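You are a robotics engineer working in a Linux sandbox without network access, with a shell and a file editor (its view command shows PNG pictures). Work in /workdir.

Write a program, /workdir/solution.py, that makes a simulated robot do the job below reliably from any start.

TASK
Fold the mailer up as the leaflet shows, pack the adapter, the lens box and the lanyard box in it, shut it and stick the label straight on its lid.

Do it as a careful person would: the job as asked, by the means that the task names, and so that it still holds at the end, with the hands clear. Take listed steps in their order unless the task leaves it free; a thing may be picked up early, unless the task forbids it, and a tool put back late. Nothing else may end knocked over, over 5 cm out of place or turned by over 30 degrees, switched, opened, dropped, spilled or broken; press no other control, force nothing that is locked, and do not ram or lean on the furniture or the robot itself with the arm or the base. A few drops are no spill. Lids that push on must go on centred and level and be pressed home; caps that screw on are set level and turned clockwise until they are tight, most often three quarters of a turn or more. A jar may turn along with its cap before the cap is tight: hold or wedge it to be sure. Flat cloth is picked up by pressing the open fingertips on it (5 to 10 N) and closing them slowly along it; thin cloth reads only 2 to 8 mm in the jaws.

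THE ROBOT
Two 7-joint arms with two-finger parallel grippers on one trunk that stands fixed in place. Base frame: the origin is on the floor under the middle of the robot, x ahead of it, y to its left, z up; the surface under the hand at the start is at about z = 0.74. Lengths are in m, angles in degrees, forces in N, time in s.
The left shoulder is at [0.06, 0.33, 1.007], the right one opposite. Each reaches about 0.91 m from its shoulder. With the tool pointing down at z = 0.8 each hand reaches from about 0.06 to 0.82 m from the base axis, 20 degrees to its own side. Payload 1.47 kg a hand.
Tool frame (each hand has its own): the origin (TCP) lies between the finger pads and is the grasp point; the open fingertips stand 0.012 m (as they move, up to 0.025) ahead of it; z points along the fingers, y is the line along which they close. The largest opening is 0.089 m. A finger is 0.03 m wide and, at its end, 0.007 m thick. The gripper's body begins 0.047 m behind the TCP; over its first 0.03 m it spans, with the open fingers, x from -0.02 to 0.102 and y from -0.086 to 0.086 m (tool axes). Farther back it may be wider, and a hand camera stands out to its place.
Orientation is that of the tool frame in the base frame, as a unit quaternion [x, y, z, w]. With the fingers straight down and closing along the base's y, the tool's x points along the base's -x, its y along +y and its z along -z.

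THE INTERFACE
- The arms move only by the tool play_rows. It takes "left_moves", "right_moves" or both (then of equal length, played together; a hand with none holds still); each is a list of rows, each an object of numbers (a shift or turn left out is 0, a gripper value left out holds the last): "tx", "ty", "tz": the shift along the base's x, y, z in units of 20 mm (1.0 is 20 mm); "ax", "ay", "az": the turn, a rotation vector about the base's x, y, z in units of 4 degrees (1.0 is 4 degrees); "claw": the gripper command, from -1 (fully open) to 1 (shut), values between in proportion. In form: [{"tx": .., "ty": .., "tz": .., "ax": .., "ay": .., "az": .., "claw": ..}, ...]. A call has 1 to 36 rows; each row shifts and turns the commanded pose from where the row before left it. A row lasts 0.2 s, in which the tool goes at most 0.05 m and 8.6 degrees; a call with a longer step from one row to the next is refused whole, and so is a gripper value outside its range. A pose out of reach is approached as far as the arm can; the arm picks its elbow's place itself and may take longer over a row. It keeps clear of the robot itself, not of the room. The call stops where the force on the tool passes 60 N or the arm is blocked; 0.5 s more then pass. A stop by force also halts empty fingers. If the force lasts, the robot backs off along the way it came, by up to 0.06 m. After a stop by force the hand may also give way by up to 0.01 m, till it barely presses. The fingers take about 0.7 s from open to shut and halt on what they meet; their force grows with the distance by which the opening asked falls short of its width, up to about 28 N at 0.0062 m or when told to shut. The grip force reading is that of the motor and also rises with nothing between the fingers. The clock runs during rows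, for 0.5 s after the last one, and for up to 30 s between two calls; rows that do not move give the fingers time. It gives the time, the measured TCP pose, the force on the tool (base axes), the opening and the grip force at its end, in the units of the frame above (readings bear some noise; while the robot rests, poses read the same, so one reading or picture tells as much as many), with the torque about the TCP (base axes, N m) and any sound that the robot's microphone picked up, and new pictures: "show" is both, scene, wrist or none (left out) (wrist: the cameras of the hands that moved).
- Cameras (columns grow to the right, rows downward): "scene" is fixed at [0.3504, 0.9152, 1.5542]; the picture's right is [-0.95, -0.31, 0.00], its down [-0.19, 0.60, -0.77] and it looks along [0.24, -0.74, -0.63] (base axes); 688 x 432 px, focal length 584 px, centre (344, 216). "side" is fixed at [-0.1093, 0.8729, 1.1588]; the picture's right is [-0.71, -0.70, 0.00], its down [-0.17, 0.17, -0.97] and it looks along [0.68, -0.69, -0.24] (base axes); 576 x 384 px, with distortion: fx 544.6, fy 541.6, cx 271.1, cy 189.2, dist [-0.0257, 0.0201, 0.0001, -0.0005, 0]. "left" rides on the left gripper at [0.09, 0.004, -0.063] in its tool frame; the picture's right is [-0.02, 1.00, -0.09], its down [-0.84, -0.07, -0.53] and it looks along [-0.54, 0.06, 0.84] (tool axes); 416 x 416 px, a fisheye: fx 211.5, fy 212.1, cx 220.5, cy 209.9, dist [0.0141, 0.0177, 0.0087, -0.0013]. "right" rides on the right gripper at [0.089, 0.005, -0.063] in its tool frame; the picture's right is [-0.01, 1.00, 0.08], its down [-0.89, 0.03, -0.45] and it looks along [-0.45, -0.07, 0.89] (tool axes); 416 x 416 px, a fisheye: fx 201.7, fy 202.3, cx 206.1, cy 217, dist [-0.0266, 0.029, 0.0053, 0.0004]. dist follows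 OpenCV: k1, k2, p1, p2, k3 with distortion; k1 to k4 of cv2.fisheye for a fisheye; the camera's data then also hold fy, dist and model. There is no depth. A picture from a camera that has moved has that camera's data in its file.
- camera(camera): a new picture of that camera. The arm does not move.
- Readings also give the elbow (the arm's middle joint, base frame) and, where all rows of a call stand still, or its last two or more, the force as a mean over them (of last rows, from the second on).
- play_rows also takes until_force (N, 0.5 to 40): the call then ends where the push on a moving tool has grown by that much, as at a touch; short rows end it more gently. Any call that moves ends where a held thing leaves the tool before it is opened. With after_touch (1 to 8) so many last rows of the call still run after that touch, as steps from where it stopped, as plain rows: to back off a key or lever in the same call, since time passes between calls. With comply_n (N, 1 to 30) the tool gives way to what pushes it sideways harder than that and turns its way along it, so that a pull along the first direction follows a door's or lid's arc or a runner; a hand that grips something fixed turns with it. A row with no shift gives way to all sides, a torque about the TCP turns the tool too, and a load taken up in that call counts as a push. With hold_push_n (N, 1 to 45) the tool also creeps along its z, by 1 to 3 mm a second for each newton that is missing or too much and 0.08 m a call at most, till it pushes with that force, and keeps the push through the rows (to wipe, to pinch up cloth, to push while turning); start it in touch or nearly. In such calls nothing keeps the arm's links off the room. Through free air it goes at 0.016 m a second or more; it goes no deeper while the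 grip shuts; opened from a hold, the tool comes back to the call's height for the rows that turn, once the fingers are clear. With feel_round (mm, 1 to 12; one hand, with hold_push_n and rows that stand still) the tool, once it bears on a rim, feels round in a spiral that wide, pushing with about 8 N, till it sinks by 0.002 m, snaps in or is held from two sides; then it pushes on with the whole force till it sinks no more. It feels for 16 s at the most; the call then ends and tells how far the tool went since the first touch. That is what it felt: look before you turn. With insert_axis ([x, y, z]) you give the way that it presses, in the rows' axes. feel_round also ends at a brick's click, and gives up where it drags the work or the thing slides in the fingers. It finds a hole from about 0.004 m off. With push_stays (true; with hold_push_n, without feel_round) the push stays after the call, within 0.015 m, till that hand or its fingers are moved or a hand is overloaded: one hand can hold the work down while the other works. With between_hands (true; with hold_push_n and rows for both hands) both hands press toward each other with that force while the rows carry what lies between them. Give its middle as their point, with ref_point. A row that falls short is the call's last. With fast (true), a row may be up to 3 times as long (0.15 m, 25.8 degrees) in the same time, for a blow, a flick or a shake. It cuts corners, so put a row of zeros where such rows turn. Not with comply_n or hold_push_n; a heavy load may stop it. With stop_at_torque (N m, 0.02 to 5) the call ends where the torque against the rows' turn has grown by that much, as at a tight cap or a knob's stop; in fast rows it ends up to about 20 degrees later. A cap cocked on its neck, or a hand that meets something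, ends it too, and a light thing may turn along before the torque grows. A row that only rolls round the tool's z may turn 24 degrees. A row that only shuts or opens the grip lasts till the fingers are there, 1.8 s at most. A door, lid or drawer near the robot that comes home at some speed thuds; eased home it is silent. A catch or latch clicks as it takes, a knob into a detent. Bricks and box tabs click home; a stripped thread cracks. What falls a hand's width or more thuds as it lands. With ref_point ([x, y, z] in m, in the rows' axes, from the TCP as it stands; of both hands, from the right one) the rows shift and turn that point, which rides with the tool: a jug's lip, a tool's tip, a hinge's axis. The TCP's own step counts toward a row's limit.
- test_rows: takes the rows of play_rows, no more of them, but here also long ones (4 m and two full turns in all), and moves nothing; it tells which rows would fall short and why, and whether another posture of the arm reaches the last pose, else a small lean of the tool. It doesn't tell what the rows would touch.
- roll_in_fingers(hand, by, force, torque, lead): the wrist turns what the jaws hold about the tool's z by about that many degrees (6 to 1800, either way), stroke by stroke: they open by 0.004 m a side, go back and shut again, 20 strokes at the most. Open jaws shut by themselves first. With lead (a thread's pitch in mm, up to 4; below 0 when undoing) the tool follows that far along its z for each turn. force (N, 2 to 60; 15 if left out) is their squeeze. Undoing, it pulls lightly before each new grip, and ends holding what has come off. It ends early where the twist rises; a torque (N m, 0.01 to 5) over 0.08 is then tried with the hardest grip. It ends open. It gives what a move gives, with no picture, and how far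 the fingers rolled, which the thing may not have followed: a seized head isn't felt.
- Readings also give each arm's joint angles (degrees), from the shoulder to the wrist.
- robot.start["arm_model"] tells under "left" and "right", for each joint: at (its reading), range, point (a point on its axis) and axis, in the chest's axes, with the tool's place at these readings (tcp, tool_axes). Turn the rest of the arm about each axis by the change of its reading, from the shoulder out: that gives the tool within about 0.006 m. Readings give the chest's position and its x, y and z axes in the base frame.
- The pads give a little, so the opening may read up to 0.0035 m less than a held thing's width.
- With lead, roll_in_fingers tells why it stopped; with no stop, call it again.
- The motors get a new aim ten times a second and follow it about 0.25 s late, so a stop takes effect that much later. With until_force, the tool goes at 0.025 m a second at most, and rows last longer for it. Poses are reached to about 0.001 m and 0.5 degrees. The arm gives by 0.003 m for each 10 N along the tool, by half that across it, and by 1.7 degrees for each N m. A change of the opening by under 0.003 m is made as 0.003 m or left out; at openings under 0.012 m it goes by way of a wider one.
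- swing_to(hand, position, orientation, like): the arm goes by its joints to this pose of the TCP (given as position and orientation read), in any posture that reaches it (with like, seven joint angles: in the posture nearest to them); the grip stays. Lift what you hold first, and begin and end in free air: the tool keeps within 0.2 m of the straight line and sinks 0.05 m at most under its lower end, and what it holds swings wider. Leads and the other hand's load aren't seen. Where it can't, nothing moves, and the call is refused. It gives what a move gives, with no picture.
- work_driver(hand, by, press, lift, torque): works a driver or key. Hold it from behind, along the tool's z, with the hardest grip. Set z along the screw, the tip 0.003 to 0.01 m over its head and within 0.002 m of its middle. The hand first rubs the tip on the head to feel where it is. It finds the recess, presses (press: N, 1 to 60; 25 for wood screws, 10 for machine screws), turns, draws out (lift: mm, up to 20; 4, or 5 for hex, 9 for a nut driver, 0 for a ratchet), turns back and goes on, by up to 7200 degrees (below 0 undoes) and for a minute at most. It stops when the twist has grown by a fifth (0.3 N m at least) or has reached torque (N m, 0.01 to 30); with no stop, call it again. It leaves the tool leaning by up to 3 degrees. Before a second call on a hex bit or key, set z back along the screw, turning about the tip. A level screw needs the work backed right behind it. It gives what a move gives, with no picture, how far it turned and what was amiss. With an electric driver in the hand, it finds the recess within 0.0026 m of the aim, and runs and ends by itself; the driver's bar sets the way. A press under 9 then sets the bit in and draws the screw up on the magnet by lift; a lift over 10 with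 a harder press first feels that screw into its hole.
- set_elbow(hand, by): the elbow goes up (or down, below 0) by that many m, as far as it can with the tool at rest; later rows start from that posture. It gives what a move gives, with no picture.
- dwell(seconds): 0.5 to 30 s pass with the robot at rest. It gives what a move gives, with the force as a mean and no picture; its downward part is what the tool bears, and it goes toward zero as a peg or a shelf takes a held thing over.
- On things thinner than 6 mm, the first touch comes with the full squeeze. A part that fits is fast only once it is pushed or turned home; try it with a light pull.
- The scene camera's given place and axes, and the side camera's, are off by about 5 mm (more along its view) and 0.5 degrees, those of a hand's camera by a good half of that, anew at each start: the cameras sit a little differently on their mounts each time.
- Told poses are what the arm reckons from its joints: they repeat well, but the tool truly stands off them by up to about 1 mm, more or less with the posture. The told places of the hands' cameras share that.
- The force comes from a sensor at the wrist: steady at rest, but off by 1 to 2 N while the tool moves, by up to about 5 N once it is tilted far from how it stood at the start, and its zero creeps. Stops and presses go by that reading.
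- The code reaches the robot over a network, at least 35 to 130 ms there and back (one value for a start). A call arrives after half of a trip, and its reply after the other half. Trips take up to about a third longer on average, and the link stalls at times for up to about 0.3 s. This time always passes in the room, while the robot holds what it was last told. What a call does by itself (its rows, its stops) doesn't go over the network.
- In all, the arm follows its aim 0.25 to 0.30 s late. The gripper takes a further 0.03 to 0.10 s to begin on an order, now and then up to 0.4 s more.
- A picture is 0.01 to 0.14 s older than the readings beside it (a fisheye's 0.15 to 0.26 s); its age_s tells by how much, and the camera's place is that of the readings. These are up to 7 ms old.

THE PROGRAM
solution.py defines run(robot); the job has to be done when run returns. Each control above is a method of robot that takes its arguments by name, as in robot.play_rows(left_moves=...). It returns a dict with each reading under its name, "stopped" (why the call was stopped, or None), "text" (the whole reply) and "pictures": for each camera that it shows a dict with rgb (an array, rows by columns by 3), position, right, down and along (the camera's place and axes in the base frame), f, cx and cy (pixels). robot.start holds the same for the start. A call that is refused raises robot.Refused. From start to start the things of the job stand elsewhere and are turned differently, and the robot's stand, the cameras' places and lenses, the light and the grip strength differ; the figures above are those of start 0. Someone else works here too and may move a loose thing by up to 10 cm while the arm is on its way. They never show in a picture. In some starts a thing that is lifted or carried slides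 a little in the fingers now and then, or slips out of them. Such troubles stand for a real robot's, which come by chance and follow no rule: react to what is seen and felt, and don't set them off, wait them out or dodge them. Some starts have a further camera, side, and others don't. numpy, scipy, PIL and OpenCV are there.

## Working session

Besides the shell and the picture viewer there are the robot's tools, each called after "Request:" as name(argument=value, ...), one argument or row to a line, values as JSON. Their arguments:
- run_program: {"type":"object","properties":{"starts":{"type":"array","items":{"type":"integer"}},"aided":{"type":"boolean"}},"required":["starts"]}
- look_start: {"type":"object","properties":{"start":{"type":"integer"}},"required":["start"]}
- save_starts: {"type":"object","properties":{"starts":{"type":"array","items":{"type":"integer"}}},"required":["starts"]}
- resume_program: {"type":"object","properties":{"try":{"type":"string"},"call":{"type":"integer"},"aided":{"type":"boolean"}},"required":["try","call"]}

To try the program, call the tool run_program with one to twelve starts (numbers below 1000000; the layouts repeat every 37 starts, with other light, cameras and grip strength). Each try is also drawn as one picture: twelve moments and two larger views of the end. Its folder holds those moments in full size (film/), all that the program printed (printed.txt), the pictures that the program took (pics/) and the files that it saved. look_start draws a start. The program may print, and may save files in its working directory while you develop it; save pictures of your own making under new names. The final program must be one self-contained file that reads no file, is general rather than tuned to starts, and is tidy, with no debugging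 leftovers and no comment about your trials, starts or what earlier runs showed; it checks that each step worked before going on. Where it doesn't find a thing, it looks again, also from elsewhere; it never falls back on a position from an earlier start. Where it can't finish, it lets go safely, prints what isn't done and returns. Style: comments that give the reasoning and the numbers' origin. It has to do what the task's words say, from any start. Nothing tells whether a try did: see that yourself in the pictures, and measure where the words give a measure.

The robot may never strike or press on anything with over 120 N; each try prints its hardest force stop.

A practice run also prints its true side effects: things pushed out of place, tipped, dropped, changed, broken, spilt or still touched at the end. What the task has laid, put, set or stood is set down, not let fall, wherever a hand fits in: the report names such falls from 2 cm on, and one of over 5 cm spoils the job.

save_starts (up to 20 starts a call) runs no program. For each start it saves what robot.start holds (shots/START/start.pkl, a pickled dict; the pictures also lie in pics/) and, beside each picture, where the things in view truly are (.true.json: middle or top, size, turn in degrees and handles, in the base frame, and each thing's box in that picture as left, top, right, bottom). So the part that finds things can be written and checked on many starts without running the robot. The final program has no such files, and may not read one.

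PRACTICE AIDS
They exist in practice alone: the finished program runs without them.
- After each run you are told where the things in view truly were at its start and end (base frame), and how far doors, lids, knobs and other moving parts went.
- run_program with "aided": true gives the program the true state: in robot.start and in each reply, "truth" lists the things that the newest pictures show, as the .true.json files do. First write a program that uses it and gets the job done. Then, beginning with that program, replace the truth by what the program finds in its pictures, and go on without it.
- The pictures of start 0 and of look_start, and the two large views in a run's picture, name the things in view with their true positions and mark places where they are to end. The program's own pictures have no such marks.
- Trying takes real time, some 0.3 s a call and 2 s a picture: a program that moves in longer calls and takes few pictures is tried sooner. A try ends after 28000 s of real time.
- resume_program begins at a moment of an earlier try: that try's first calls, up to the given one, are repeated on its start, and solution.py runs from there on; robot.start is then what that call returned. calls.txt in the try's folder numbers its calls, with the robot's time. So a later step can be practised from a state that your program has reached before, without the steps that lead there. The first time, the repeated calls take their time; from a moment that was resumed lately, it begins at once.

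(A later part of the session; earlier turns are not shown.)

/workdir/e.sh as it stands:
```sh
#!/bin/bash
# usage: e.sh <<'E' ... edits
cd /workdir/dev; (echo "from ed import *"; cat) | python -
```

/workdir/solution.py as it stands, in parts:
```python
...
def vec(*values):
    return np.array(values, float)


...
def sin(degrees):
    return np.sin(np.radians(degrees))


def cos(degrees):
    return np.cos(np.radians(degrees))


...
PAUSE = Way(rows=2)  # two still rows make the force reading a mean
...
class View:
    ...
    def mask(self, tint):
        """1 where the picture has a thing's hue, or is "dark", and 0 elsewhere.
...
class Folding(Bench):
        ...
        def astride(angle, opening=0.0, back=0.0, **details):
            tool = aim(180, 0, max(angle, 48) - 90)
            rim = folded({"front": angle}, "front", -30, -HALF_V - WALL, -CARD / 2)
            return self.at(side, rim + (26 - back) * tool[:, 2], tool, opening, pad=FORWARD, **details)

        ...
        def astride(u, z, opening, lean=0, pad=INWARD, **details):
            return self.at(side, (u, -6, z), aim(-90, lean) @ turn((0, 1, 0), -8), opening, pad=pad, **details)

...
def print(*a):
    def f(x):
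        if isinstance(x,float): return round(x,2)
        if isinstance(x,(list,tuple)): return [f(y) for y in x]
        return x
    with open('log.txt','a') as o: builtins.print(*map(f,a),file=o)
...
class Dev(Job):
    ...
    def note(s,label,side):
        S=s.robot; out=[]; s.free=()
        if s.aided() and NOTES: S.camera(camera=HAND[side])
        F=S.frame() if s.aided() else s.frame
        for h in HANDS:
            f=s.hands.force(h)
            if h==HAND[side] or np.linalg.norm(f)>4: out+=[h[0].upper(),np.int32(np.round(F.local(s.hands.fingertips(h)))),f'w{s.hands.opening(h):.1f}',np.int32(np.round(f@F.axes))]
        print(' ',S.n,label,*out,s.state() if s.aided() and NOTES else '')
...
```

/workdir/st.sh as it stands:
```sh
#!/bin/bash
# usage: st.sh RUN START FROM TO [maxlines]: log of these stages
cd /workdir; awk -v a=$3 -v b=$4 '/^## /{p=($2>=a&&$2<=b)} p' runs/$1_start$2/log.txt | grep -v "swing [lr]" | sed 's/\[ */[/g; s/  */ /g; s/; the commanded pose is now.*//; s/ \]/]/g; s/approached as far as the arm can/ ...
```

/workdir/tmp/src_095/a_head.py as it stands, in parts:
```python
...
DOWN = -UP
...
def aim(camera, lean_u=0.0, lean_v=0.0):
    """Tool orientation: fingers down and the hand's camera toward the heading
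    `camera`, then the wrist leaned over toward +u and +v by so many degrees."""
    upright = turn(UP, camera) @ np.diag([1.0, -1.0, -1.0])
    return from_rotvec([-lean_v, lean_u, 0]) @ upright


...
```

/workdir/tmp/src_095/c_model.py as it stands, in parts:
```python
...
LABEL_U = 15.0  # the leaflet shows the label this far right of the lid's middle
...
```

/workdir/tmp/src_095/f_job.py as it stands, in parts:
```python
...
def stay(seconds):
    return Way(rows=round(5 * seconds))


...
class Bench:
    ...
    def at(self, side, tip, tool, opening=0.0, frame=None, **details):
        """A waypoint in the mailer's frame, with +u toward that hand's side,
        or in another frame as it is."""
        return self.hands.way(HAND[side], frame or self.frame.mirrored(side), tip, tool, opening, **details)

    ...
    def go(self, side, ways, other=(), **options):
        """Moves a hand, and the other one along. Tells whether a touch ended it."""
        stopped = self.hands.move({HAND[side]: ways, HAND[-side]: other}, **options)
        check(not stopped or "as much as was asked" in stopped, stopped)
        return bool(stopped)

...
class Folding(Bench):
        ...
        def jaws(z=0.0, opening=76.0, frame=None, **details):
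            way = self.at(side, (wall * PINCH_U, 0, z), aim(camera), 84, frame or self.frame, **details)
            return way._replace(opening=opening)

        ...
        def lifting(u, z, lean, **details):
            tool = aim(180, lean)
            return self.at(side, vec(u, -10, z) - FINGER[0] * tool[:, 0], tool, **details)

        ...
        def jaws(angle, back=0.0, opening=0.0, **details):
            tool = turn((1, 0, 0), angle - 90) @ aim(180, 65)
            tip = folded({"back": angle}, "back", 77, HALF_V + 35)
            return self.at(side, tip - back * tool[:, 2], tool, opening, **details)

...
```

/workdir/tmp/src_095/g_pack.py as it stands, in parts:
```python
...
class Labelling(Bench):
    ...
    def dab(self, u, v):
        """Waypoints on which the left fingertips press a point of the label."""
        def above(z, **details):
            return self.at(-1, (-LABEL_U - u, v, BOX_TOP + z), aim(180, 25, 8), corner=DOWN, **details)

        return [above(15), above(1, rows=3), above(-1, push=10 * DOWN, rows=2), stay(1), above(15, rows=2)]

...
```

```bash
cd /workdir; ./st.sh 095 27 6 6 12 | tail -7; for s in 18 19 20 21 23 26 28 43 45 46 50; do ./st.sh 095 $s 6 6 200 | grep -E " under " | sed 's/RW.*//'; done
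```

```text
ears [90, 84]
 216 under R [196 -13 50] w0.0 [0 1 3] d[8.1 -1.1 -0.5] t5 
 218 90 L [-46 -48 37] w2.7 [-3 -1 23] R [97 -16 92] w0.0 [0 1 2] d[-3.5 -4.5 -0.5] t1 
 221 loc r m0.86/172 mv [4 4 0] d[0.8 -0.7 -0.3] t1 B=90(91) F=89(87) lid=-0(-2) RO(3) RT(-2) RI(-1) 
TROUBLE Trouble('the side wall has not come up')
 222 fail L [-46 -48 36] w2.7 [-3 -1 23] d[0.8 -0.7 -0.3] t1 
 223 fail L [-46 -48 36] w2.7 [-3 -1 23] R [195 -6 125] w0.0 [-1 1 2] d[0.8 -0.7 -0.3] t1 
 216 under R [194 -9 50] w0.0 [0 0 0] d[4.4 -0.4 0.5] t17 
 261 under R [194 -12 50] w0.0 [0 0 1] d[5.1 -0.9 -0.4] t17 
 209 under R [195 -12 49] w0.0 [0 0 0] d[6.4 -0.4 -0.4] t17 
 217 under R [194 -8 49] w0.0 [0 0 0] d[5. 0.1 0.7] t17 
 209 under R [193 -11 50] w0.0 [0 0 0] d[4.5 -0.4 -0.3] t17 
 220 under R [195 -12 50] w0.0 [0 0 0] d[6.2 -0.6 -0.2] t17 
 252 under R [195 -10 51] w0.0 [1 -1 -1] d[4.8 -1.1 -0.] t17 
 258 under R [193 -12 50] w0.0 [2 1 0] d[4.5 -0.5 -0.5] t17 
 209 under R [193 -9 50] w0.0 [0 0 -1] d[3.5 -0.6 0.8] t17 
 212 under R [198 -10 53] w0.0 [6 -1 8] d[4.6 -1. -0.1] t17 
 214 under R [193 -13 50] w0.0 [1 1 0] d[4.4 -0.5 -0.5] t17 
```

```bash
cd /workdir; ./e.sh <<'E'
sub('a','''import re
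''','''"""Folds a mailer, packs three things in it, shuts it and sticks the label on.

The hands' cameras find everything by laying a model's silhouette on their
pictures; the table's height is felt. Every move is written in the frame of the
thing that it works on, as last seen. Each step looks first and checks its
result, and is tried again if that is wanting. Units: mm, degrees, N and s.
"""

import re
''')
sub('f','''        # The pads stick once the tab scrapes on the base, so they are low down before that.
''','''        # The pads stick once the tab scrapes on the base, so they are low down
        # before that, and then rise a little to ease it along.
''',
'''[astride(72, 14, 30, -10), astride(87.5, 17, 6, -2), PAUSE]''','''[astride(72, 18, 30, -10), astride(87.5, 21, 6, -2), PAUSE]''')
sub('g','''which it passed 4 mm
''','''which it passed 5.5 mm
''','''- sin(pitch / 2)) + 4) / cos(pitch)''','''- sin(pitch / 2)) + 5.5) / cos(pitch)''',
'range(25, 66, 10)','(25, 35, 45, 55)',
'''        if cv2.mean(1 - view.mask("card"), hidden & view.known)[0] < 0.7:
            return None
        return seen["turn"], vec(seen["u"], seen["v"], seen["height"]) - middle
''','''        shift = vec(seen["u"], seen["v"], seen["height"]) - middle
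        if cv2.mean(1 - view.mask("card"), hidden & view.known)[0] < 0.7 or np.linalg.norm(shift) > 30:
            return None
        return seen["turn"], shift
''','TRIES = 3','TRIES = 4')
E
cat > final.sh <<'E'
#!/bin/bash
# builds the final solution.py: no notes, no debugging prints
cd /workdir; cat src/*.py | sed -E 's/; self\.note\(.*\)$//' | grep -vE '^ +print\("(ears|rolled|wing|in box|pitch|label|dbg)"' > solution.py
python -c "exec(open('/workdir/solution.py').read())"; grep -n "note(\|print(" solution.py; python -m pyflakes solution.py 2>/dev/null; awk 'length>120{print FILENAME": "FNR" long "length}' solution.py
E
chmod +x final.sh; ./final.sh; cat src/e_plan.py
```

```text
1950:                print(f"Trying to {name}: {trouble}.")
1964:    print("Not done: " + "; ".join(name for name, _ in steps) if steps else "The mailer is packed, shut and labelled.")
solution.py: 1264 long 122
solution.py: 1385 long 122
solution.py: 1445 long 130
solution.py: 1487 long 124
solution.py: 1569 long 121
solution.py: 1910 long 125


# ---------------------------------------------------------------- finding room

def area(u_from, u_to, v_from, v_to):
    return dotted([(u_from, v_from, 0), (u_to, v_from, 0), (u_to, v_to, 0), (u_from, v_to, 0)], 25)


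def lack(room, wanted):
    """A cost that rises as the room falls short of what is wanted."""
    return (np.maximum(wanted - room, 0) / 10) ** 2


REACH = 700.0  # from a shoulder to the wrist, with some bend left in the elbow
PINCH_U = 203.0  # here an inner side wall is narrow enough for the open jaws
BLANK = np.vstack([dotted(panel.outline, 40) for panel in PANELS.values()])
BASE = area(-HALF_U, HALF_U, -HALF_V, HALF_V)
# What the card and the hands sweep, in the mailer's frame: first within the
# height of the tray's things, then within that of the feeder; last, how far out
# the wrists go (side, u, v). There is not always room for all at once, so the mailer may
# shift once its left side wall is off the table.
FLAT_WORK = (np.vstack([BLANK, area(-165, -90, -105, 265), area(-218, 218, -52, 52)]),
             np.vstack([area(-300, -100, -120, 205), area(-220, -60, 205, 255), area(90, 235, -100, 90)]),
             [(-1, -305, 195), (1, 115, 25)])
BOX_WORK = (np.vstack([area(-165, 220, -55, 55), area(-150, 165, -105, 105)]),
            np.vstack([area(-250, 285, -115, 115), area(-130, 200, 115, 170)]),
            [(-1, 0, 0), (-1, -400, 100), (1, 245, 145), (1, 400, 100)])

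# A hand that pinches the blank's wall on one side, its camera toward a heading.
Pinch = namedtuple("Pinch", "side wall camera")


class Floorplan:
    """Chooses where the mailer is worked on, and how the blank gets there."""

    CELL, CORNER, CELLS = 3, vec(0, -750), (400, 500)
    X, Y, YAW = np.arange(390, 750, 15), np.arange(-330, 540, 15), np.arange(-180, 180, 7.5)

    def __init__(self, tray, tall, table, shoulders):
        """`tray` and `table` are points that span them; `tall` is a list of such."""
        self.shoulders = shoulders
        self.tall = self._distances(tall)
        self.low = np.minimum(self.tall, self._distances([tray]))
        self.table = -self._distances([table])
        self.x, self.y, self.yaw = np.meshgrid(self.X, self.Y, self.YAW, indexing="ij")

    def _distances(self, things):
        """Each cell's distance from the things' hulls, below 0 within them."""
        taken = np.zeros(self.CELLS, np.uint8)
        for points in things:
            cells = np.int32(np.round((points[:, :2] - self.CORNER) / self.CELL))
            cv2.fillConvexPoly(taken, cv2.convexHull(cells[:, ::-1].copy()), 1)
        return self.CELL * (ndimage.distance_transform_edt(1 - taken) - ndimage.distance_transform_edt(taken))

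    def room(self, distances, points):
        """For each pose of the mailer, the least distance at these points of it."""
        least = np.zeros(self.x.shape)
        for index, yaw in enumerate(self.YAW):
            turned = (points @ turn(UP, yaw).T)[:, :2] - self.CORNER
            rows, columns = (np.clip(np.int32((turned[:, [axis]] + line) / self.CELL + 0.5), 0, self.CELLS[axis] - 1)
                             for axis, line in enumerate((self.X, self.Y)))
            least[..., index] = distances[rows[:, :, None], columns[:, None]].min(axis=0)
        return least

    def _to_shoulder(self, side, u, v):
        """For each pose, the level way from this point of the mailer to a shoulder."""
        return self.shoulders[side][:2, None, None, None] - (self.x + u * cos(self.yaw) - v * sin(self.yaw),
                                                             self.y + u * sin(self.yaw) + v * cos(self.yaw))

    def work_cost(self, swept):
        """Both arms work at ease on a mailer that faces them half a metre ahead."""
        unease = ((self.x - 505) / 60) ** 2 + (self.y / 80) ** 2 + (wrap(self.yaw + 90) / 15) ** 2
        for wrist in swept[2]:
            unease += lack(REACH - np.hypot(*self._to_shoulder(*wrist)), 0)
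        return (unease + unease**2 / 2 + 3 * lack(self.room(self.low, swept[0]), 12)
                + 3 * lack(self.room(self.tall, swept[1]), 12) + lack(self.room(self.table, BASE), 25))

    def frame(self, node, z):
        return Frame((self.x.flat[node], self.y.flat[node], z), self.yaw.flat[node])

    def distance(self, frame):
        """Each pose's distance from this one; a degree moves the blank's ends by 3 mm."""
        return np.linalg.norm([self.x - frame.origin[0], self.y - frame.origin[1],
                               3 * wrap(self.yaw - frame.yaw)], axis=0)

    def box_place(self, frame):
        return self.frame(np.argmin(self.work_cost(BOX_WORK) + self.distance(frame) / 40), frame.origin[2])

    def free_spot(self, mailer):
        """A clear place on the table to the mailer's left, away from its wing, in easy reach."""
        spot, reach = np.zeros((1, 3)), np.hypot(self.x - self.shoulders[-1][0], self.y - self.shoulders[-1][1])
        u, v, _ = np.moveaxis(mailer.local(np.stack([self.x, self.y, 0 * self.x], axis=-1)), -1, 0)
        cost = (20 * lack(self.room(self.low, spot), 48) + lack(self.room(self.tall, spot), 120) + lack(-u, 190)
                + lack(np.hypot(u + 131, v - HALF_V), 125) + lack(self.room(self.table, spot), 40)
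                + ((reach - 560) / 40) ** 2)
        return self.frame(np.argmin(cost), mailer.origin[2]).origin

    def _strain(self, pinch):
        """What it costs to hold the blank so at each pose."""
        u, outward = pinch.wall * PINCH_U, cos(pinch.camera)
        back = self._to_shoulder(pinch.side, u, 0)
        reach = np.hypot(*back)
        # The wrist's last joint meets its stops when the camera points at the shoulder.
        off_stop = np.abs(wrap(self.yaw + pinch.camera - heading(*back)))
        hand = np.vstack([area(u - 25, u + 25, -86, 86), [(u + 110 * outward, 0, 0)]])
        return (lack(2 * (REACH - reach), 36) + lack(reach, 280) + lack(3 * off_stop, 75)
                + lack(self.room(self.tall, hand), 20) + lack(self.room(self.low, area(u - 15, u + 15, -52, 52)), 15))

    def next_carry(self, frame):
        """The pinch and the poses of the first leg of the cheapest way to the
        work place, or None once the blank lies there. The graph has a layer of
        poses for each pinch, joined by a first one in which the blank lies free."""
        cost, start = self.work_cost(FLAT_WORK) + 0.01 * self.work_cost(BOX_WORK), np.argmin(self.distance(frame))
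        if cost.flat[start] < cost.min() + 0.7:
            return None
        crowding = (1 + lack(self.room(self.low, BLANK), 20) ** 2
                    + lack(self.room(self.table, area(-60, 60, 0, 110)), 20) ** 2)
        pinches = [Pinch(*each) for each in product(HAND, HAND, (0, 180))]
        free, links = np.arange(cost.size).reshape(cost.shape), []
        for layer, pinch in enumerate(pinches, 1):
            nodes, strain = free + layer * cost.size, self._strain(pinch) ** 2
            usable, toll = strain < 200, crowding + strain
            links.append((20 + 5 * strain[usable], free[usable], nodes[usable]))
            for axis in range(3):
                joined = usable & np.roll(usable, 1, axis)
                if axis < 2:  # only the yaw wraps round
                    joined[(slice(None),) * axis + (0,)] = False
                links.append(((toll + np.roll(toll, 1, axis))[joined], nodes[joined], np.roll(nodes, 1, axis)[joined]))
        tolls, *ends = map(np.concatenate, zip(*links))
        graph = sparse.csr_matrix((tolls, ends), shape=[(len(pinches) + 1) * cost.size] * 2)
        _, following = dijkstra(graph, directed=False, indices=np.argmin(cost), return_predecessors=True)
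        leg = [following[start]]
        if leg[0] < 0:
            raise Trouble("no hand can bring the blank to a place to work at")
        while following[leg[-1]] >= cost.size:
            leg.append(following[leg[-1]])
        return pinches[leg[0] // cost.size - 1], [self.frame(node % cost.size, frame.origin[2]) for node in leg]
```

```bash
cd /workdir; awk 'length>120{print}' solution.py
```

```text
        self.go(side, [self.at(side, (35, -104, 22), aim(90, 0, -40))], [self.at(-side, (45, 25, 70), aim(0, 20))] + hold)
        self.go(side, [lifting(172, 62, 53, rows=5), lifting(148, 82, 50, rows=2), lifting(90, 102, 40, rows=3), stay(2)],
        self.go(side, [astride(87.5, 13, 6, -2, rows=2), astride(76, 16, 30, rows=2), astride(76, 75, 30), astride(88, 75, 0, -8),
                       jaws(58, 28, 106, 75, 28), jaws(50, 36, 106, 75, 16), jaws(48, 38, 106, 75, 13), stay(3)], stride=12)
        self.go(-1, [above((0, -24, BOX_TOP - 3)), above((0, -24, BOX_TOP - 3), push=12 * DOWN, rows=3)], until_force=22)
        self.go(-1, [way for spot in ((0, 10), (26, 18), (24, -18), (-24, -18), (-LABEL_U, -38)) for way in self.dab(*spot)])
```

```bash
cd /workdir; ./e.sh <<'E'
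sub('f','''aim(90, 0, -40))], [self.at(-side, (45, 25, 70), aim(0, 20))] + hold)''','''aim(90, 0, -40))],
                [self.at(-side, (45, 25, 70), aim(0, 20))] + hold)''',
'''lifting(148, 82, 50, rows=2), lifting(90, 102, 40, rows=3), stay(2)],''','''lifting(148, 82, 50, rows=2),
                       lifting(90, 102, 40, rows=3), stay(2)],''',
'''astride(76, 75, 30), astride(88, 75, 0, -8),
                       astride(88, 63, 0, -8, rows=2), astride''','''astride(76, 75, 30),
                       astride(88, 75, 0, -8), astride(88, 63, 0, -8, rows=2),
                       astride''',
'''jaws(48, 38, 106, 75, 13), stay(3)], stride=12)''','''jaws(48, 38, 106, 75, 13),
                       stay(3)], stride=12)''',
'''push=12 * DOWN, rows=3)], until_force=22)''','''push=12 * DOWN, rows=3)],
                until_force=22)''')
sub('g','''        self.go(-1, [way for spot in ((0, 10), (26, 18), (24, -18), (-24, -18), (-LABEL_U, -38)) for way in self.dab(*spot)])
''','''        spots = (0, 10), (26, 18), (24, -18), (-24, -18), (-LABEL_U, -38)
        self.go(-1, [way for spot in spots for way in self.dab(*spot)])
''')
E
./final.sh
```

```text
1956:                print(f"Trying to {name}: {trouble}.")
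1970:    print("Not done: " + "; ".join(name for name, _ in steps) if steps else "The mailer is packed, shut and labelled.")
```

Request:
run_program(
  starts=[140,141,143,144,145,147,112,118,121,135,146,114],
)

```text
start 140: the program ran to its end; ended at 920 s after 430 calls; force stops 0; side effects: none; picture: runs/096_start140/film.png
truly, at the start (base frame, m): mailer middle [0.531, -0.059, 0.742], turned -81.0 degrees; adapter middle [0.521, 0.282, 0.757], turned -60.0 degrees; mailer inside top [0.535, -0.058, 0.744], turned -81.0 degrees; lens box middle [0.619, 0.26, 0.756], turned 112.0 degrees; lanyard box middle [0.709, 0.236, 0.754], turned -80.0 degrees; label middle [0.591, -0.362, 0.816], turned -103.0 degrees; mailer right wall top middle [0.555, -0.212, 0.742], turned to -0.0 degrees (shut 90.0, open 0.0); mailer right inner wall middle [0.559, -0.243, 0.742], turned to -0.0 degrees (shut 90.0, open 0.0); mailer right outer wall middle [0.55, -0.18, 0.742], turned to -0.0 degrees (shut 90.0, open 0.0); mailer right back ear middle [0.621, -0.156, 0.742], turned to 0.0 degrees (shut 90.0, open 0.0); mailer right front ear middle [0.475, -0.178, 0.742], turned to -0.0 degrees (shut 90.0, open 0.0); label feeder middle [0.642, -0.374, 0.778], turned -103.0 degrees; mailer right lid wing middle [0.694, -0.138, 0.742], turned to 0.0 degrees (shut 90.0, open 0.0); mailer back wall middle [0.606, -0.047, 0.742], turned to -0.0 degrees (shut 90.0, open 0.0); mailer front wall middle [0.457, -0.07, 0.742], turned to 0.0 degrees (shut 90.0, open 0.0); mailer left inner wall middle [0.503, 0.126, 0.742], turned to -0.0 degrees (shut 90.0, open 0.0)
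truly, at the end (base frame, m): mailer middle [0.498, 0.01, 0.742], turned -92.0 degrees; adapter middle [0.509, 0.013, 0.757], turned 89.0 degrees; mailer inside top [0.502, 0.01, 0.744], turned -92.0 degrees; lens box middle [0.503, -0.038, 0.756], turned -91.0 degrees; lanyard box middle [0.508, 0.062, 0.753], turned 88.0 degrees; label middle [0.499, -0.005, 0.802], turned -92.0 degrees; label feeder middle [0.642, -0.374, 0.778], turned -103.0 degrees; picking tray middle [0.616, 0.274, 0.746], turned -104.0 degrees; mailer left wall top middle [0.502, 0.1, 0.8], turned to 94.1 degrees (shut 90.0, open 0.0); mailer left outer wall middle [0.502, 0.103, 0.772], turned to 89.5 degrees (shut 90.0, open 0.0); mailer left front ear middle [0.475, 0.101, 0.77], turned to 89.4 degrees (shut 90.0, open 0.0); mailer right wall top middle [0.495, -0.08, 0.8], turned to 94.2 degrees (shut 90.0, open 0.0); mailer left inner wall middle [0.502, 0.096, 0.772], turned to 85.2 degrees (shut 90.0, open 0.0); mailer left lid wing middle [0.503, 0.091, 0.779], turned to 92.4 degrees (shut 90.0, open 0.0); mailer left back ear middle [0.528, 0.099, 0.77], turned to 89.4 degrees (shut 90.0, open 0.0); mailer right outer wall middle [0.494, -0.083, 0.772], turned to 89.5 degrees (shut 90.0, open 0.0)
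truly, parts that move: mailer right wall top turns from 90 (shut) to 0 (open) degrees: -0 at the start, -1.7 to 98.9 on the way, 94.2 at the end; mailer right inner wall turns from 90 (shut) to 0 (open) degrees: -0 at the start, -3.1 to 114.9 on the way, 85 at the end; mailer right outer wall turns from 90 (shut) to 0 (open) degrees: -0 at the start, -0 to 90.4 on the way, 89.5 at the end; mailer right back ear turns from 90 (shut) to 0 (open) degrees: 0 at the start, -8.7 to 157.8 on the way, 89.4 at the end; mailer right front ear turns from 90 (shut) to 0 (open) degrees: -0 at the start, -32.6 to 147.9 on the way, 89.4 at the end; mailer right lid wing turns from 90 (shut) to 0 (open) degrees: 0 at the start, -4.3 to 166.4 on the way, 94 at the end; mailer back wall turns from 90 (shut) to 0 (open) degrees: -0 at the start, -0 to 142.6 on the way, 91.1 at the end; mailer front wall turns from 90 (shut) to 0 (open) degrees: 0 at the start, 0 to 148.1 on the way, 89.3 at the end
Trying to pack the lanyard box: the lanyard box is not in the jaws.
The mailer is packed, shut and labelled.

start 141: the program ran to its end; ended at 931 s after 417 calls; force stops 0; side effects: none; picture: runs/096_start141/film.png
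truly, at the start (base frame, m): mailer middle [0.624, -0.004, 0.736], turned -60.0 degrees; adapter middle [0.677, 0.289, 0.752], turned 41.0 degrees; mailer inside top [0.627, -0.002, 0.738], turned -60.0 degrees; lens box middle [0.76, 0.286, 0.75], turned 40.0 degrees; lanyard box middle [0.569, 0.288, 0.747], turned 99.0 degrees; label middle [0.581, -0.395, 0.81], turned -68.0 degrees; mailer left inner wall middle [0.529, 0.157, 0.736], turned to -0.0 degrees (shut 90.0, open 0.0); mailer left wall top middle [0.545, 0.13, 0.736], turned to -0.0 degrees (shut 90.0, open 0.0); mailer right front ear middle [0.616, -0.136, 0.736], turned to -0.0 degrees (shut 90.0, open 0.0); mailer front wall middle [0.559, -0.042, 0.736], turned to 0.0 degrees (shut 90.0, open 0.0); mailer left front ear middle [0.504, 0.053, 0.736], turned to -0.0 degrees (shut 90.0, open 0.0); mailer left outer wall middle [0.562, 0.102, 0.736], turned to -0.0 degrees (shut 90.0, open 0.0); label feeder middle [0.63, -0.376, 0.772], turned -68.0 degrees; mailer left back ear middle [0.632, 0.128, 0.736], turned to 0.0 degrees (shut 90.0, open 0.0); mailer right outer wall middle [0.686, -0.109, 0.736], turned to -0.0 degrees (shut 90.0, open 0.0); mailer right wall top middle [0.702, -0.137, 0.736], turned to -0.0 degrees (shut 90.0, open 0.0)
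truly, at the end (base frame, m): mailer middle [0.557, 0.004, 0.736], turned -82.0 degrees; adapter middle [0.563, 0.004, 0.751], turned -81.0 degrees; mailer inside top [0.561, 0.004, 0.738], turned -82.0 degrees; lens box middle [0.569, -0.047, 0.749], turned 99.0 degrees; lanyard box middle [0.558, 0.053, 0.746], turned -85.0 degrees; label middle [0.558, -0.009, 0.794], turned -82.0 degrees; label feeder middle [0.631, -0.377, 0.772], turned -69.0 degrees; picking tray middle [0.667, 0.28, 0.74], turned 89.0 degrees; mailer left wall top middle [0.544, 0.093, 0.794], turned to 94.4 degrees (shut 90.0, open 0.0); mailer left outer wall middle [0.543, 0.096, 0.766], turned to 89.5 degrees (shut 90.0, open 0.0); mailer right wall top middle [0.57, -0.085, 0.794], turned to 94.7 degrees (shut 90.0, open 0.0); mailer left front ear middle [0.517, 0.089, 0.764], turned to 89.4 degrees (shut 90.0, open 0.0); mailer left inner wall middle [0.544, 0.089, 0.766], turned to 84.9 degrees (shut 90.0, open 0.0); mailer left lid wing middle [0.547, 0.084, 0.771], turned to 92.1 degrees (shut 90.0, open 0.0); mailer left back ear middle [0.569, 0.097, 0.763], turned to 89.4 degrees (shut 90.0, open 0.0); mailer right front ear middle [0.543, -0.089, 0.764], turned to 89.4 degrees (shut 90.0, open 0.0)
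truly, parts that move: mailer left inner wall turns from 90 (shut) to 0 (open) degrees: -0 at the start, -0 to 109.8 on the way, 84.9 at the end; mailer left wall top turns from 90 (shut) to 0 (open) degrees: -0 at the start, -0 to 97.2 on the way, 94.4 at the end; mailer right front ear turns from 90 (shut) to 0 (open) degrees: -0 at the start, -49.5 to 149.5 on the way, 89.4 at the end; mailer front wall turns from 90 (shut) to 0 (open) degrees: 0 at the start, 0 to 152.4 on the way, 89.1 at the end; mailer left front ear turns from 90 (shut) to 0 (open) degrees: -0 at the start, -49.5 to 148.9 on the way, 89.4 at the end; mailer left outer wall turns from 90 (shut) to 0 (open) degrees: -0 at the start, -0 to 90.4 on the way, 89.5 at the end; mailer left back ear turns from 90 (shut) to 0 (open) degrees: 0 at the start, -12.5 to 147.1 on the way, 89.4 at the end; mailer right outer wall turns from 90 (shut) to 0 (open) degrees: -0 at the start, -2.8 to 90.4 on the way, 89.5 at the end
The mailer is packed, shut and labelled.

start 143: the program ran to its end; ended at 903 s after 404 calls; force stops 0; side effects: none; picture: runs/096_start143/film.png
truly, at the start (base frame, m): mailer middle [0.627, -0.078, 0.738], turned -67.0 degrees; adapter middle [0.746, 0.294, 0.755], turned 66.0 degrees; mailer inside top [0.63, -0.077, 0.739], turned -67.0 degrees; lens box middle [0.741, 0.2, 0.752], turned -148.0 degrees; lanyard box middle [0.711, 0.394, 0.749], turned -56.0 degrees; label middle [0.655, -0.477, 0.812], turned -54.0 degrees; mailer right front ear middle [0.601, -0.208, 0.738], turned to -0.0 degrees (shut 90.0, open 0.0); mailer right inner wall middle [0.699, -0.25, 0.738], turned to -0.0 degrees (shut 90.0, open 0.0); mailer right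 wall top middle [0.687, -0.221, 0.738], turned to -0.0 degrees (shut 90.0, open 0.0); mailer right outer wall middle [0.674, -0.191, 0.738], turned to -0.0 degrees (shut 90.0, open 0.0); label feeder middle [0.698, -0.446, 0.774], turned -54.0 degrees; mailer left inner wall middle [0.554, 0.093, 0.738], turned to -0.0 degrees (shut 90.0, open 0.0); mailer front wall middle [0.557, -0.107, 0.738], turned to 0.0 degrees (shut 90.0, open 0.0); mailer right back ear middle [0.738, -0.151, 0.738], turned to 0.0 degrees (shut 90.0, open 0.0); mailer left wall top middle [0.567, 0.064, 0.738], turned to -0.0 degrees (shut 90.0, open 0.0); mailer left outer wall middle [0.579, 0.035, 0.738], turned to -0.0 degrees (shut 90.0, open 0.0)
truly, at the end (base frame, m): mailer middle [0.574, 0.001, 0.738], turned -90.0 degrees; adapter middle [0.579, 0.002, 0.753], turned 90.0 degrees; mailer inside top [0.578, 0.001, 0.739], turned -90.0 degrees; lens box middle [0.578, -0.049, 0.751], turned -88.0 degrees; lanyard box middle [0.579, 0.051, 0.748], turned 89.0 degrees; label middle [0.572, -0.015, 0.795], turned -91.0 degrees; label feeder middle [0.698, -0.446, 0.774], turned -54.0 degrees; mailer left wall top middle [0.574, 0.091, 0.796], turned to 94.1 degrees (shut 90.0, open 0.0); mailer right wall top middle [0.573, -0.089, 0.796], turned to 94.6 degrees (shut 90.0, open 0.0); picking tray middle [0.736, 0.283, 0.741], turned 14.0 degrees; mailer left front ear middle [0.548, 0.091, 0.766], turned to 89.4 degrees (shut 90.0, open 0.0); mailer right front ear middle [0.547, -0.089, 0.766], turned to 89.4 degrees (shut 90.0, open 0.0); mailer left outer wall middle [0.575, 0.095, 0.767], turned to 89.5 degrees (shut 90.0, open 0.0); mailer right outer wall middle [0.573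, -0.092, 0.767], turned to 89.5 degrees (shut 90.0, open 0.0); mailer left inner wall middle [0.574, 0.088, 0.767], turned to 85.2 degrees (shut 90.0, open 0.0); mailer right inner wall middle [0.573, -0.085, 0.767], turned to 84.7 degrees (shut 90.0, open 0.0)
truly, parts that move: mailer right front ear turns from 90 (shut) to 0 (open) degrees: -0 at the start, -51.2 to 150.4 on the way, 89.4 at the end; mailer right inner wall turns from 90 (shut) to 0 (open) degrees: -0 at the start, -0.8 to 108.6 on the way, 84.7 at the end; mailer right wall top turns from 90 (shut) to 0 (open) degrees: -0 at the start, -0.6 to 99.1 on the way, 94.6 at the end; mailer right outer wall turns from 90 (shut) to 0 (open) degrees: -0 at the start, -3.9 to 90.4 on the way, 89.5 at the end; mailer left inner wall turns from 90 (shut) to 0 (open) degrees: -0 at the start, -0 to 110.4 on the way, 85.2 at the end; mailer front wall turns from 90 (shut) to 0 (open) degrees: 0 at the start, 0 to 152.9 on the way, 89.1 at the end; mailer right back ear turns from 90 (shut) to 0 (open) degrees: 0 at the start, -41.8 to 154 on the way, 89.4 at the end; mailer left wall top turns from 90 (shut) to 0 (open) degrees: -0 at the start, -0 to 98.2 on the way, 94.1 at the end
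The mailer is packed, shut and labelled.

start 144: the program ran to its end; ended at 883 s after 411 calls; force stops 0; side effects: none; picture: runs/096_start144/film.png
truly, at the start (base frame, m): mailer middle [0.52, 0.122, 0.75], turned -42.0 degrees; adapter middle [0.467, 0.444, 0.766], turned -6.0 degrees; mailer inside top [0.523, 0.125, 0.751], turned -42.0 degrees; lens box middle [0.556, 0.436, 0.764], turned -105.0 degrees; lanyard box middle [0.632, 0.431, 0.762], turned 127.0 degrees; label middle [0.61, -0.292, 0.824], turned -93.0 degrees; picking tray middle [0.562, 0.445, 0.754], turned -94.0 degrees; mailer front wall middle [0.47, 0.066, 0.75], turned to 0.0 degrees (shut 90.0, open 0.0); mailer right front ear middle [0.552, -0.007, 0.75], turned to -0.0 degrees (shut 90.0, open 0.0); mailer left lid wing middle [0.545, 0.301, 0.75], turned to 0.0 degrees (shut 90.0, open 0.0); mailer right outer wall middle [0.611, 0.039, 0.75], turned to -0.0 degrees (shut 90.0, open 0.0); mailer left back ear middle [0.489, 0.251, 0.75], turned to 0.0 degrees (shut 90.0, open 0.0); mailer left front ear middle [0.389, 0.141, 0.75], turned to -0.0 degrees (shut 90.0, open 0.0); mailer right wall top middle [0.635, 0.018, 0.75], turned to -0.0 degrees (shut 90.0, open 0.0); mailer left inner wall middle [0.383, 0.247, 0.75], turned to -0.0 degrees (shut 90.0, open 0.0); mailer right inner wall middle [0.658, -0.004, 0.75], turned to -0.0 degrees (shut 90.0, open 0.0)
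truly, at the end (base frame, m): mailer middle [0.511, 0.068, 0.75], turned -83.0 degrees; adapter middle [0.52, 0.069, 0.765], turned 97.0 degrees; mailer inside top [0.515, 0.068, 0.751], turned -83.0 degrees; lens box middle [0.526, 0.018, 0.763], turned 98.0 degrees; lanyard box middle [0.514, 0.12, 0.761], turned -87.0 degrees; label middle [0.513, 0.055, 0.808], turned -83.0 degrees; picking tray middle [0.562, 0.445, 0.754], turned -94.0 degrees; mailer left wall top middle [0.5, 0.157, 0.808], turned to 94.7 degrees (shut 90.0, open 0.0); label feeder middle [0.662, -0.295, 0.786], turned -93.0 degrees; mailer left outer wall middle [0.499, 0.161, 0.779], turned to 89.5 degrees (shut 90.0, open 0.0); mailer left front ear middle [0.473, 0.154, 0.778], turned to 89.4 degrees (shut 90.0, open 0.0); mailer left inner wall middle [0.5, 0.154, 0.779], turned to 84.5 degrees (shut 90.0, open 0.0); mailer left back ear middle [0.525, 0.161, 0.777], turned to 89.4 degrees (shut 90.0, open 0.0); mailer left lid wing middle [0.503, 0.149, 0.785], turned to 92.3 degrees (shut 90.0, open 0.0); mailer lid middle [0.512, 0.068, 0.806], turned to 91.5 degrees (shut 90.0, open 0.0); mailer tuck flap middle [0.468, 0.062, 0.778], turned to 88.1 degrees (shut 90.0, open 0.0)
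truly, parts that move: mailer front wall turns from 90 (shut) to 0 (open) degrees: 0 at the start, 0 to 147.5 on the way, 89.3 at the end; mailer right front ear turns from 90 (shut) to 0 (open) degrees: -0 at the start, -30.1 to 151.7 on the way, 89.4 at the end; mailer left lid wing turns from 90 (shut) to 0 (open) degrees: 0 at the start, 0 to 163.5 on the way, 92.3 at the end; mailer right outer wall turns from 90 (shut) to 0 (open) degrees: -0 at the start, -0 to 90.4 on the way, 89.5 at the end; mailer left back ear turns from 90 (shut) to 0 (open) degrees: 0 at the start, -0.6 to 147.2 on the way, 89.4 at the end; mailer left front ear turns from 90 (shut) to 0 (open) degrees: -0 at the start, -30.1 to 150.7 on the way, 89.4 at the end; mailer right wall top turns from 90 (shut) to 0 (open) degrees: -0 at the start, -0.5 to 98.7 on the way, 94.3 at the end; mailer left inner wall turns from 90 (shut) to 0 (open) degrees: -0 at the start, -1.6 to 111.5 on the way, 84.5 at the end
The mailer is packed, shut and labelled.

start 145: the program ran to its end; ended at 874 s after 407 calls; force stops 0; side effects: none; picture: runs/096_start145/film.png
truly, at the start (base frame, m): mailer middle [0.567, 0.08, 0.736], turned -115.0 degrees; adapter middle [0.698, 0.459, 0.753], turned -175.0 degrees; mailer inside top [0.571, 0.079, 0.737], turned -115.0 degrees; lens box middle [0.625, 0.442, 0.749], turned 73.0 degrees; lanyard box middle [0.538, 0.39, 0.747], turned 101.0 degrees; label middle [0.582, -0.247, 0.81], turned -95.0 degrees; mailer right front ear middle [0.453, 0.013, 0.736], turned to -0.0 degrees (shut 90.0, open 0.0); mailer right outer wall middle [0.515, -0.03, 0.736], turned to -0.0 degrees (shut 90.0, open 0.0); mailer right wall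 top middle [0.501, -0.06, 0.736], turned to -0.0 degrees (shut 90.0, open 0.0); mailer right inner wall middle [0.487, -0.088, 0.736], turned to -0.0 degrees (shut 90.0, open 0.0); mailer front wall middle [0.499, 0.113, 0.736], turned to 0.0 degrees (shut 90.0, open 0.0); mailer right back ear middle [0.587, -0.051, 0.736], turned to 0.0 degrees (shut 90.0, open 0.0); mailer back wall middle [0.636, 0.048, 0.736], turned to -0.0 degrees (shut 90.0, open 0.0); mailer left front ear middle [0.548, 0.211, 0.736], turned to -0.0 degrees (shut 90.0, open 0.0); mailer right lid wing middle [0.658, -0.077, 0.736], turned to 0.0 degrees (shut 90.0, open 0.0); mailer lid middle [0.702, 0.016, 0.736], turned to -0.0 degrees (shut 90.0, open 0.0)
truly, at the end (base frame, m): mailer middle [0.509, 0.106, 0.736], turned -89.0 degrees; adapter middle [0.516, 0.107, 0.752], turned -89.0 degrees; mailer inside top [0.513, 0.106, 0.737], turned -89.0 degrees; lens box middle [0.515, 0.053, 0.749], turned -89.0 degrees; lanyard box middle [0.517, 0.159, 0.746], turned -91.0 degrees; label middle [0.509, 0.091, 0.794], turned -89.0 degrees; mailer left wall top middle [0.508, 0.196, 0.794], turned to 94.2 degrees (shut 90.0, open 0.0); picking tray middle [0.629, 0.426, 0.739], turned 98.0 degrees; mailer left outer wall middle [0.508, 0.2, 0.765], turned to 89.5 degrees (shut 90.0, open 0.0); mailer left front ear middle [0.481, 0.196, 0.764], turned to 89.4 degrees (shut 90.0, open 0.0); mailer left lid wing middle [0.509, 0.188, 0.771], turned to 91.7 degrees (shut 90.0, open 0.0); mailer left inner wall middle [0.508, 0.193, 0.765], turned to 85.0 degrees (shut 90.0, open 0.0); mailer left back ear middle [0.533, 0.197, 0.763], turned to 89.4 degrees (shut 90.0, open 0.0); label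 feeder middle [0.635, -0.252, 0.772], turned -95.0 degrees; mailer lid middle [0.509, 0.106, 0.792], turned to 91.5 degrees (shut 90.0, open 0.0); mailer front wall middle [0.462, 0.106, 0.765], turned to 89.1 degrees (shut 90.0, open 0.0)
truly, parts that move: mailer right front ear turns from 90 (shut) to 0 (open) degrees: -0 at the start, -39.4 to 150.2 on the way, 89.4 at the end; mailer right outer wall turns from 90 (shut) to 0 (open) degrees: -0 at the start, -0 to 90.4 on the way, 89.5 at the end; mailer right wall top turns from 90 (shut) to 0 (open) degrees: -0 at the start, -0.6 to 99 on the way, 94.5 at the end; mailer right inner wall turns from 90 (shut) to 0 (open) degrees: -0 at the start, -0.8 to 112 on the way, 84.8 at the end; mailer front wall turns from 90 (shut) to 0 (open) degrees: 0 at the start, 0 to 149.8 on the way, 89.1 at the end; mailer right back ear turns from 90 (shut) to 0 (open) degrees: 0 at the start, -17.4 to 152.9 on the way, 89.4 at the end; mailer back wall turns from 90 (shut) to 0 (open) degrees: -0 at the start, -0 to 145.7 on the way, 91.3 at the end; mailer left front ear turns from 90 (shut) to 0 (open) degrees: -0 at the start, -39.4 to 151.8 on the way, 89.4 at the end
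The mailer is packed, shut and labelled.

start 147: the program ran to its end; ended at 876 s after 418 calls; force stops 0; side effects: none; picture: runs/096_start147/film.png
truly, at the start (base frame, m): mailer middle [0.601, 0.061, 0.742], turned -92.0 degrees; adapter middle [0.733, 0.328, 0.757], turned 128.0 degrees; mailer inside top [0.605, 0.061, 0.743], turned -92.0 degrees; lens box middle [0.645, 0.356, 0.755], turned 39.0 degrees; lanyard box middle [0.567, 0.387, 0.754], turned 100.0 degrees; label middle [0.695, -0.307, 0.816], turned -80.0 degrees; mailer left front ear middle [0.53, 0.173, 0.742], turned to -0.0 degrees (shut 90.0, open 0.0); mailer right front ear middle [0.523, -0.046, 0.742], turned to -0.0 degrees (shut 90.0, open 0.0); mailer left inner wall middle [0.607, 0.247, 0.742], turned to -0.0 degrees (shut 90.0, open 0.0); mailer left wall top middle [0.606, 0.216, 0.742], turned to -0.0 degrees (shut 90.0, open 0.0); mailer left outer wall middle [0.605, 0.184, 0.742], turned to -0.0 degrees (shut 90.0, open 0.0); mailer front wall middle [0.526, 0.063, 0.742], turned to 0.0 degrees (shut 90.0, open 0.0); mailer right wall top middle [0.596, -0.094, 0.742], turned to -0.0 degrees (shut 90.0, open 0.0); mailer right inner wall middle [0.595, -0.125, 0.742], turned to -0.0 degrees (shut 90.0, open 0.0); mailer right outer wall middle [0.597, -0.061, 0.742], turned to -0.0 degrees (shut 90.0, open 0.0); picking tray middle [0.658, 0.35, 0.745], turned 78.0 degrees
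truly, at the end (base frame, m): mailer middle [0.552, 0.053, 0.742], turned -85.0 degrees; adapter middle [0.558, 0.056, 0.756], turned 96.0 degrees; mailer inside top [0.556, 0.053, 0.743], turned -85.0 degrees; lens box middle [0.562, 0.003, 0.754], turned -83.0 degrees; lanyard box middle [0.55, 0.104, 0.752], turned -84.0 degrees; label middle [0.554, 0.037, 0.803], turned -85.0 degrees; picking tray middle [0.658, 0.35, 0.745], turned 78.0 degrees; mailer left wall top middle [0.544, 0.143, 0.799], turned to 94.7 degrees (shut 90.0, open 0.0); mailer left outer wall middle [0.544, 0.146, 0.771], turned to 89.5 degrees (shut 90.0, open 0.0); mailer left front ear middle [0.517, 0.14, 0.769], turned to 89.4 degrees (shut 90.0, open 0.0); mailer left lid wing middle [0.545, 0.134, 0.78], turned to 91.7 degrees (shut 90.0, open 0.0); mailer left inner wall middle [0.544, 0.139, 0.771], turned to 84.6 degrees (shut 90.0, open 0.0); mailer left back ear middle [0.57, 0.145, 0.769], turned to 89.4 degrees (shut 90.0, open 0.0); label feeder middle [0.747, -0.298, 0.778], turned -80.0 degrees; mailer lid middle [0.553, 0.053, 0.801], turned to 86.8 degrees (shut 90.0, open 0.0); mailer tuck flap middle [0.509, 0.049, 0.777], turned to 92.6 degrees (shut 90.0, open 0.0)
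truly, parts that move: mailer left front ear turns from 90 (shut) to 0 (open) degrees: -0 at the start, -32.6 to 150.3 on the way, 89.4 at the end; mailer right front ear turns from 90 (shut) to 0 (open) degrees: -0 at the start, -32.6 to 149.6 on the way, 89.4 at the end; mailer left inner wall turns from 90 (shut) to 0 (open) degrees: -0 at the start, -1.6 to 110.4 on the way, 84.6 at the end; mailer left wall top turns from 90 (shut) to 0 (open) degrees: -0 at the start, -0.6 to 97.8 on the way, 94.7 at the end; mailer left outer wall turns from 90 (shut) to 0 (open) degrees: -0 at the start, -1.9 to 90.4 on the way, 89.5 at the end; mailer front wall turns from 90 (shut) to 0 (open) degrees: 0 at the start, 0 to 148.1 on the way, 89.2 at the end; mailer right wall top turns from 90 (shut) to 0 (open) degrees: -0 at the start, -0.5 to 99.1 on the way, 94.7 at the end; mailer right inner wall turns from 90 (shut) to 0 (open) degrees: -0 at the start, -0.8 to 110 on the way, 84.6 at the end
The mailer is packed, shut and labelled.

start 112: the program ran to its end; ended at 875 s after 413 calls; force stops 0; side effects: none; picture: runs/096_start112/film.png
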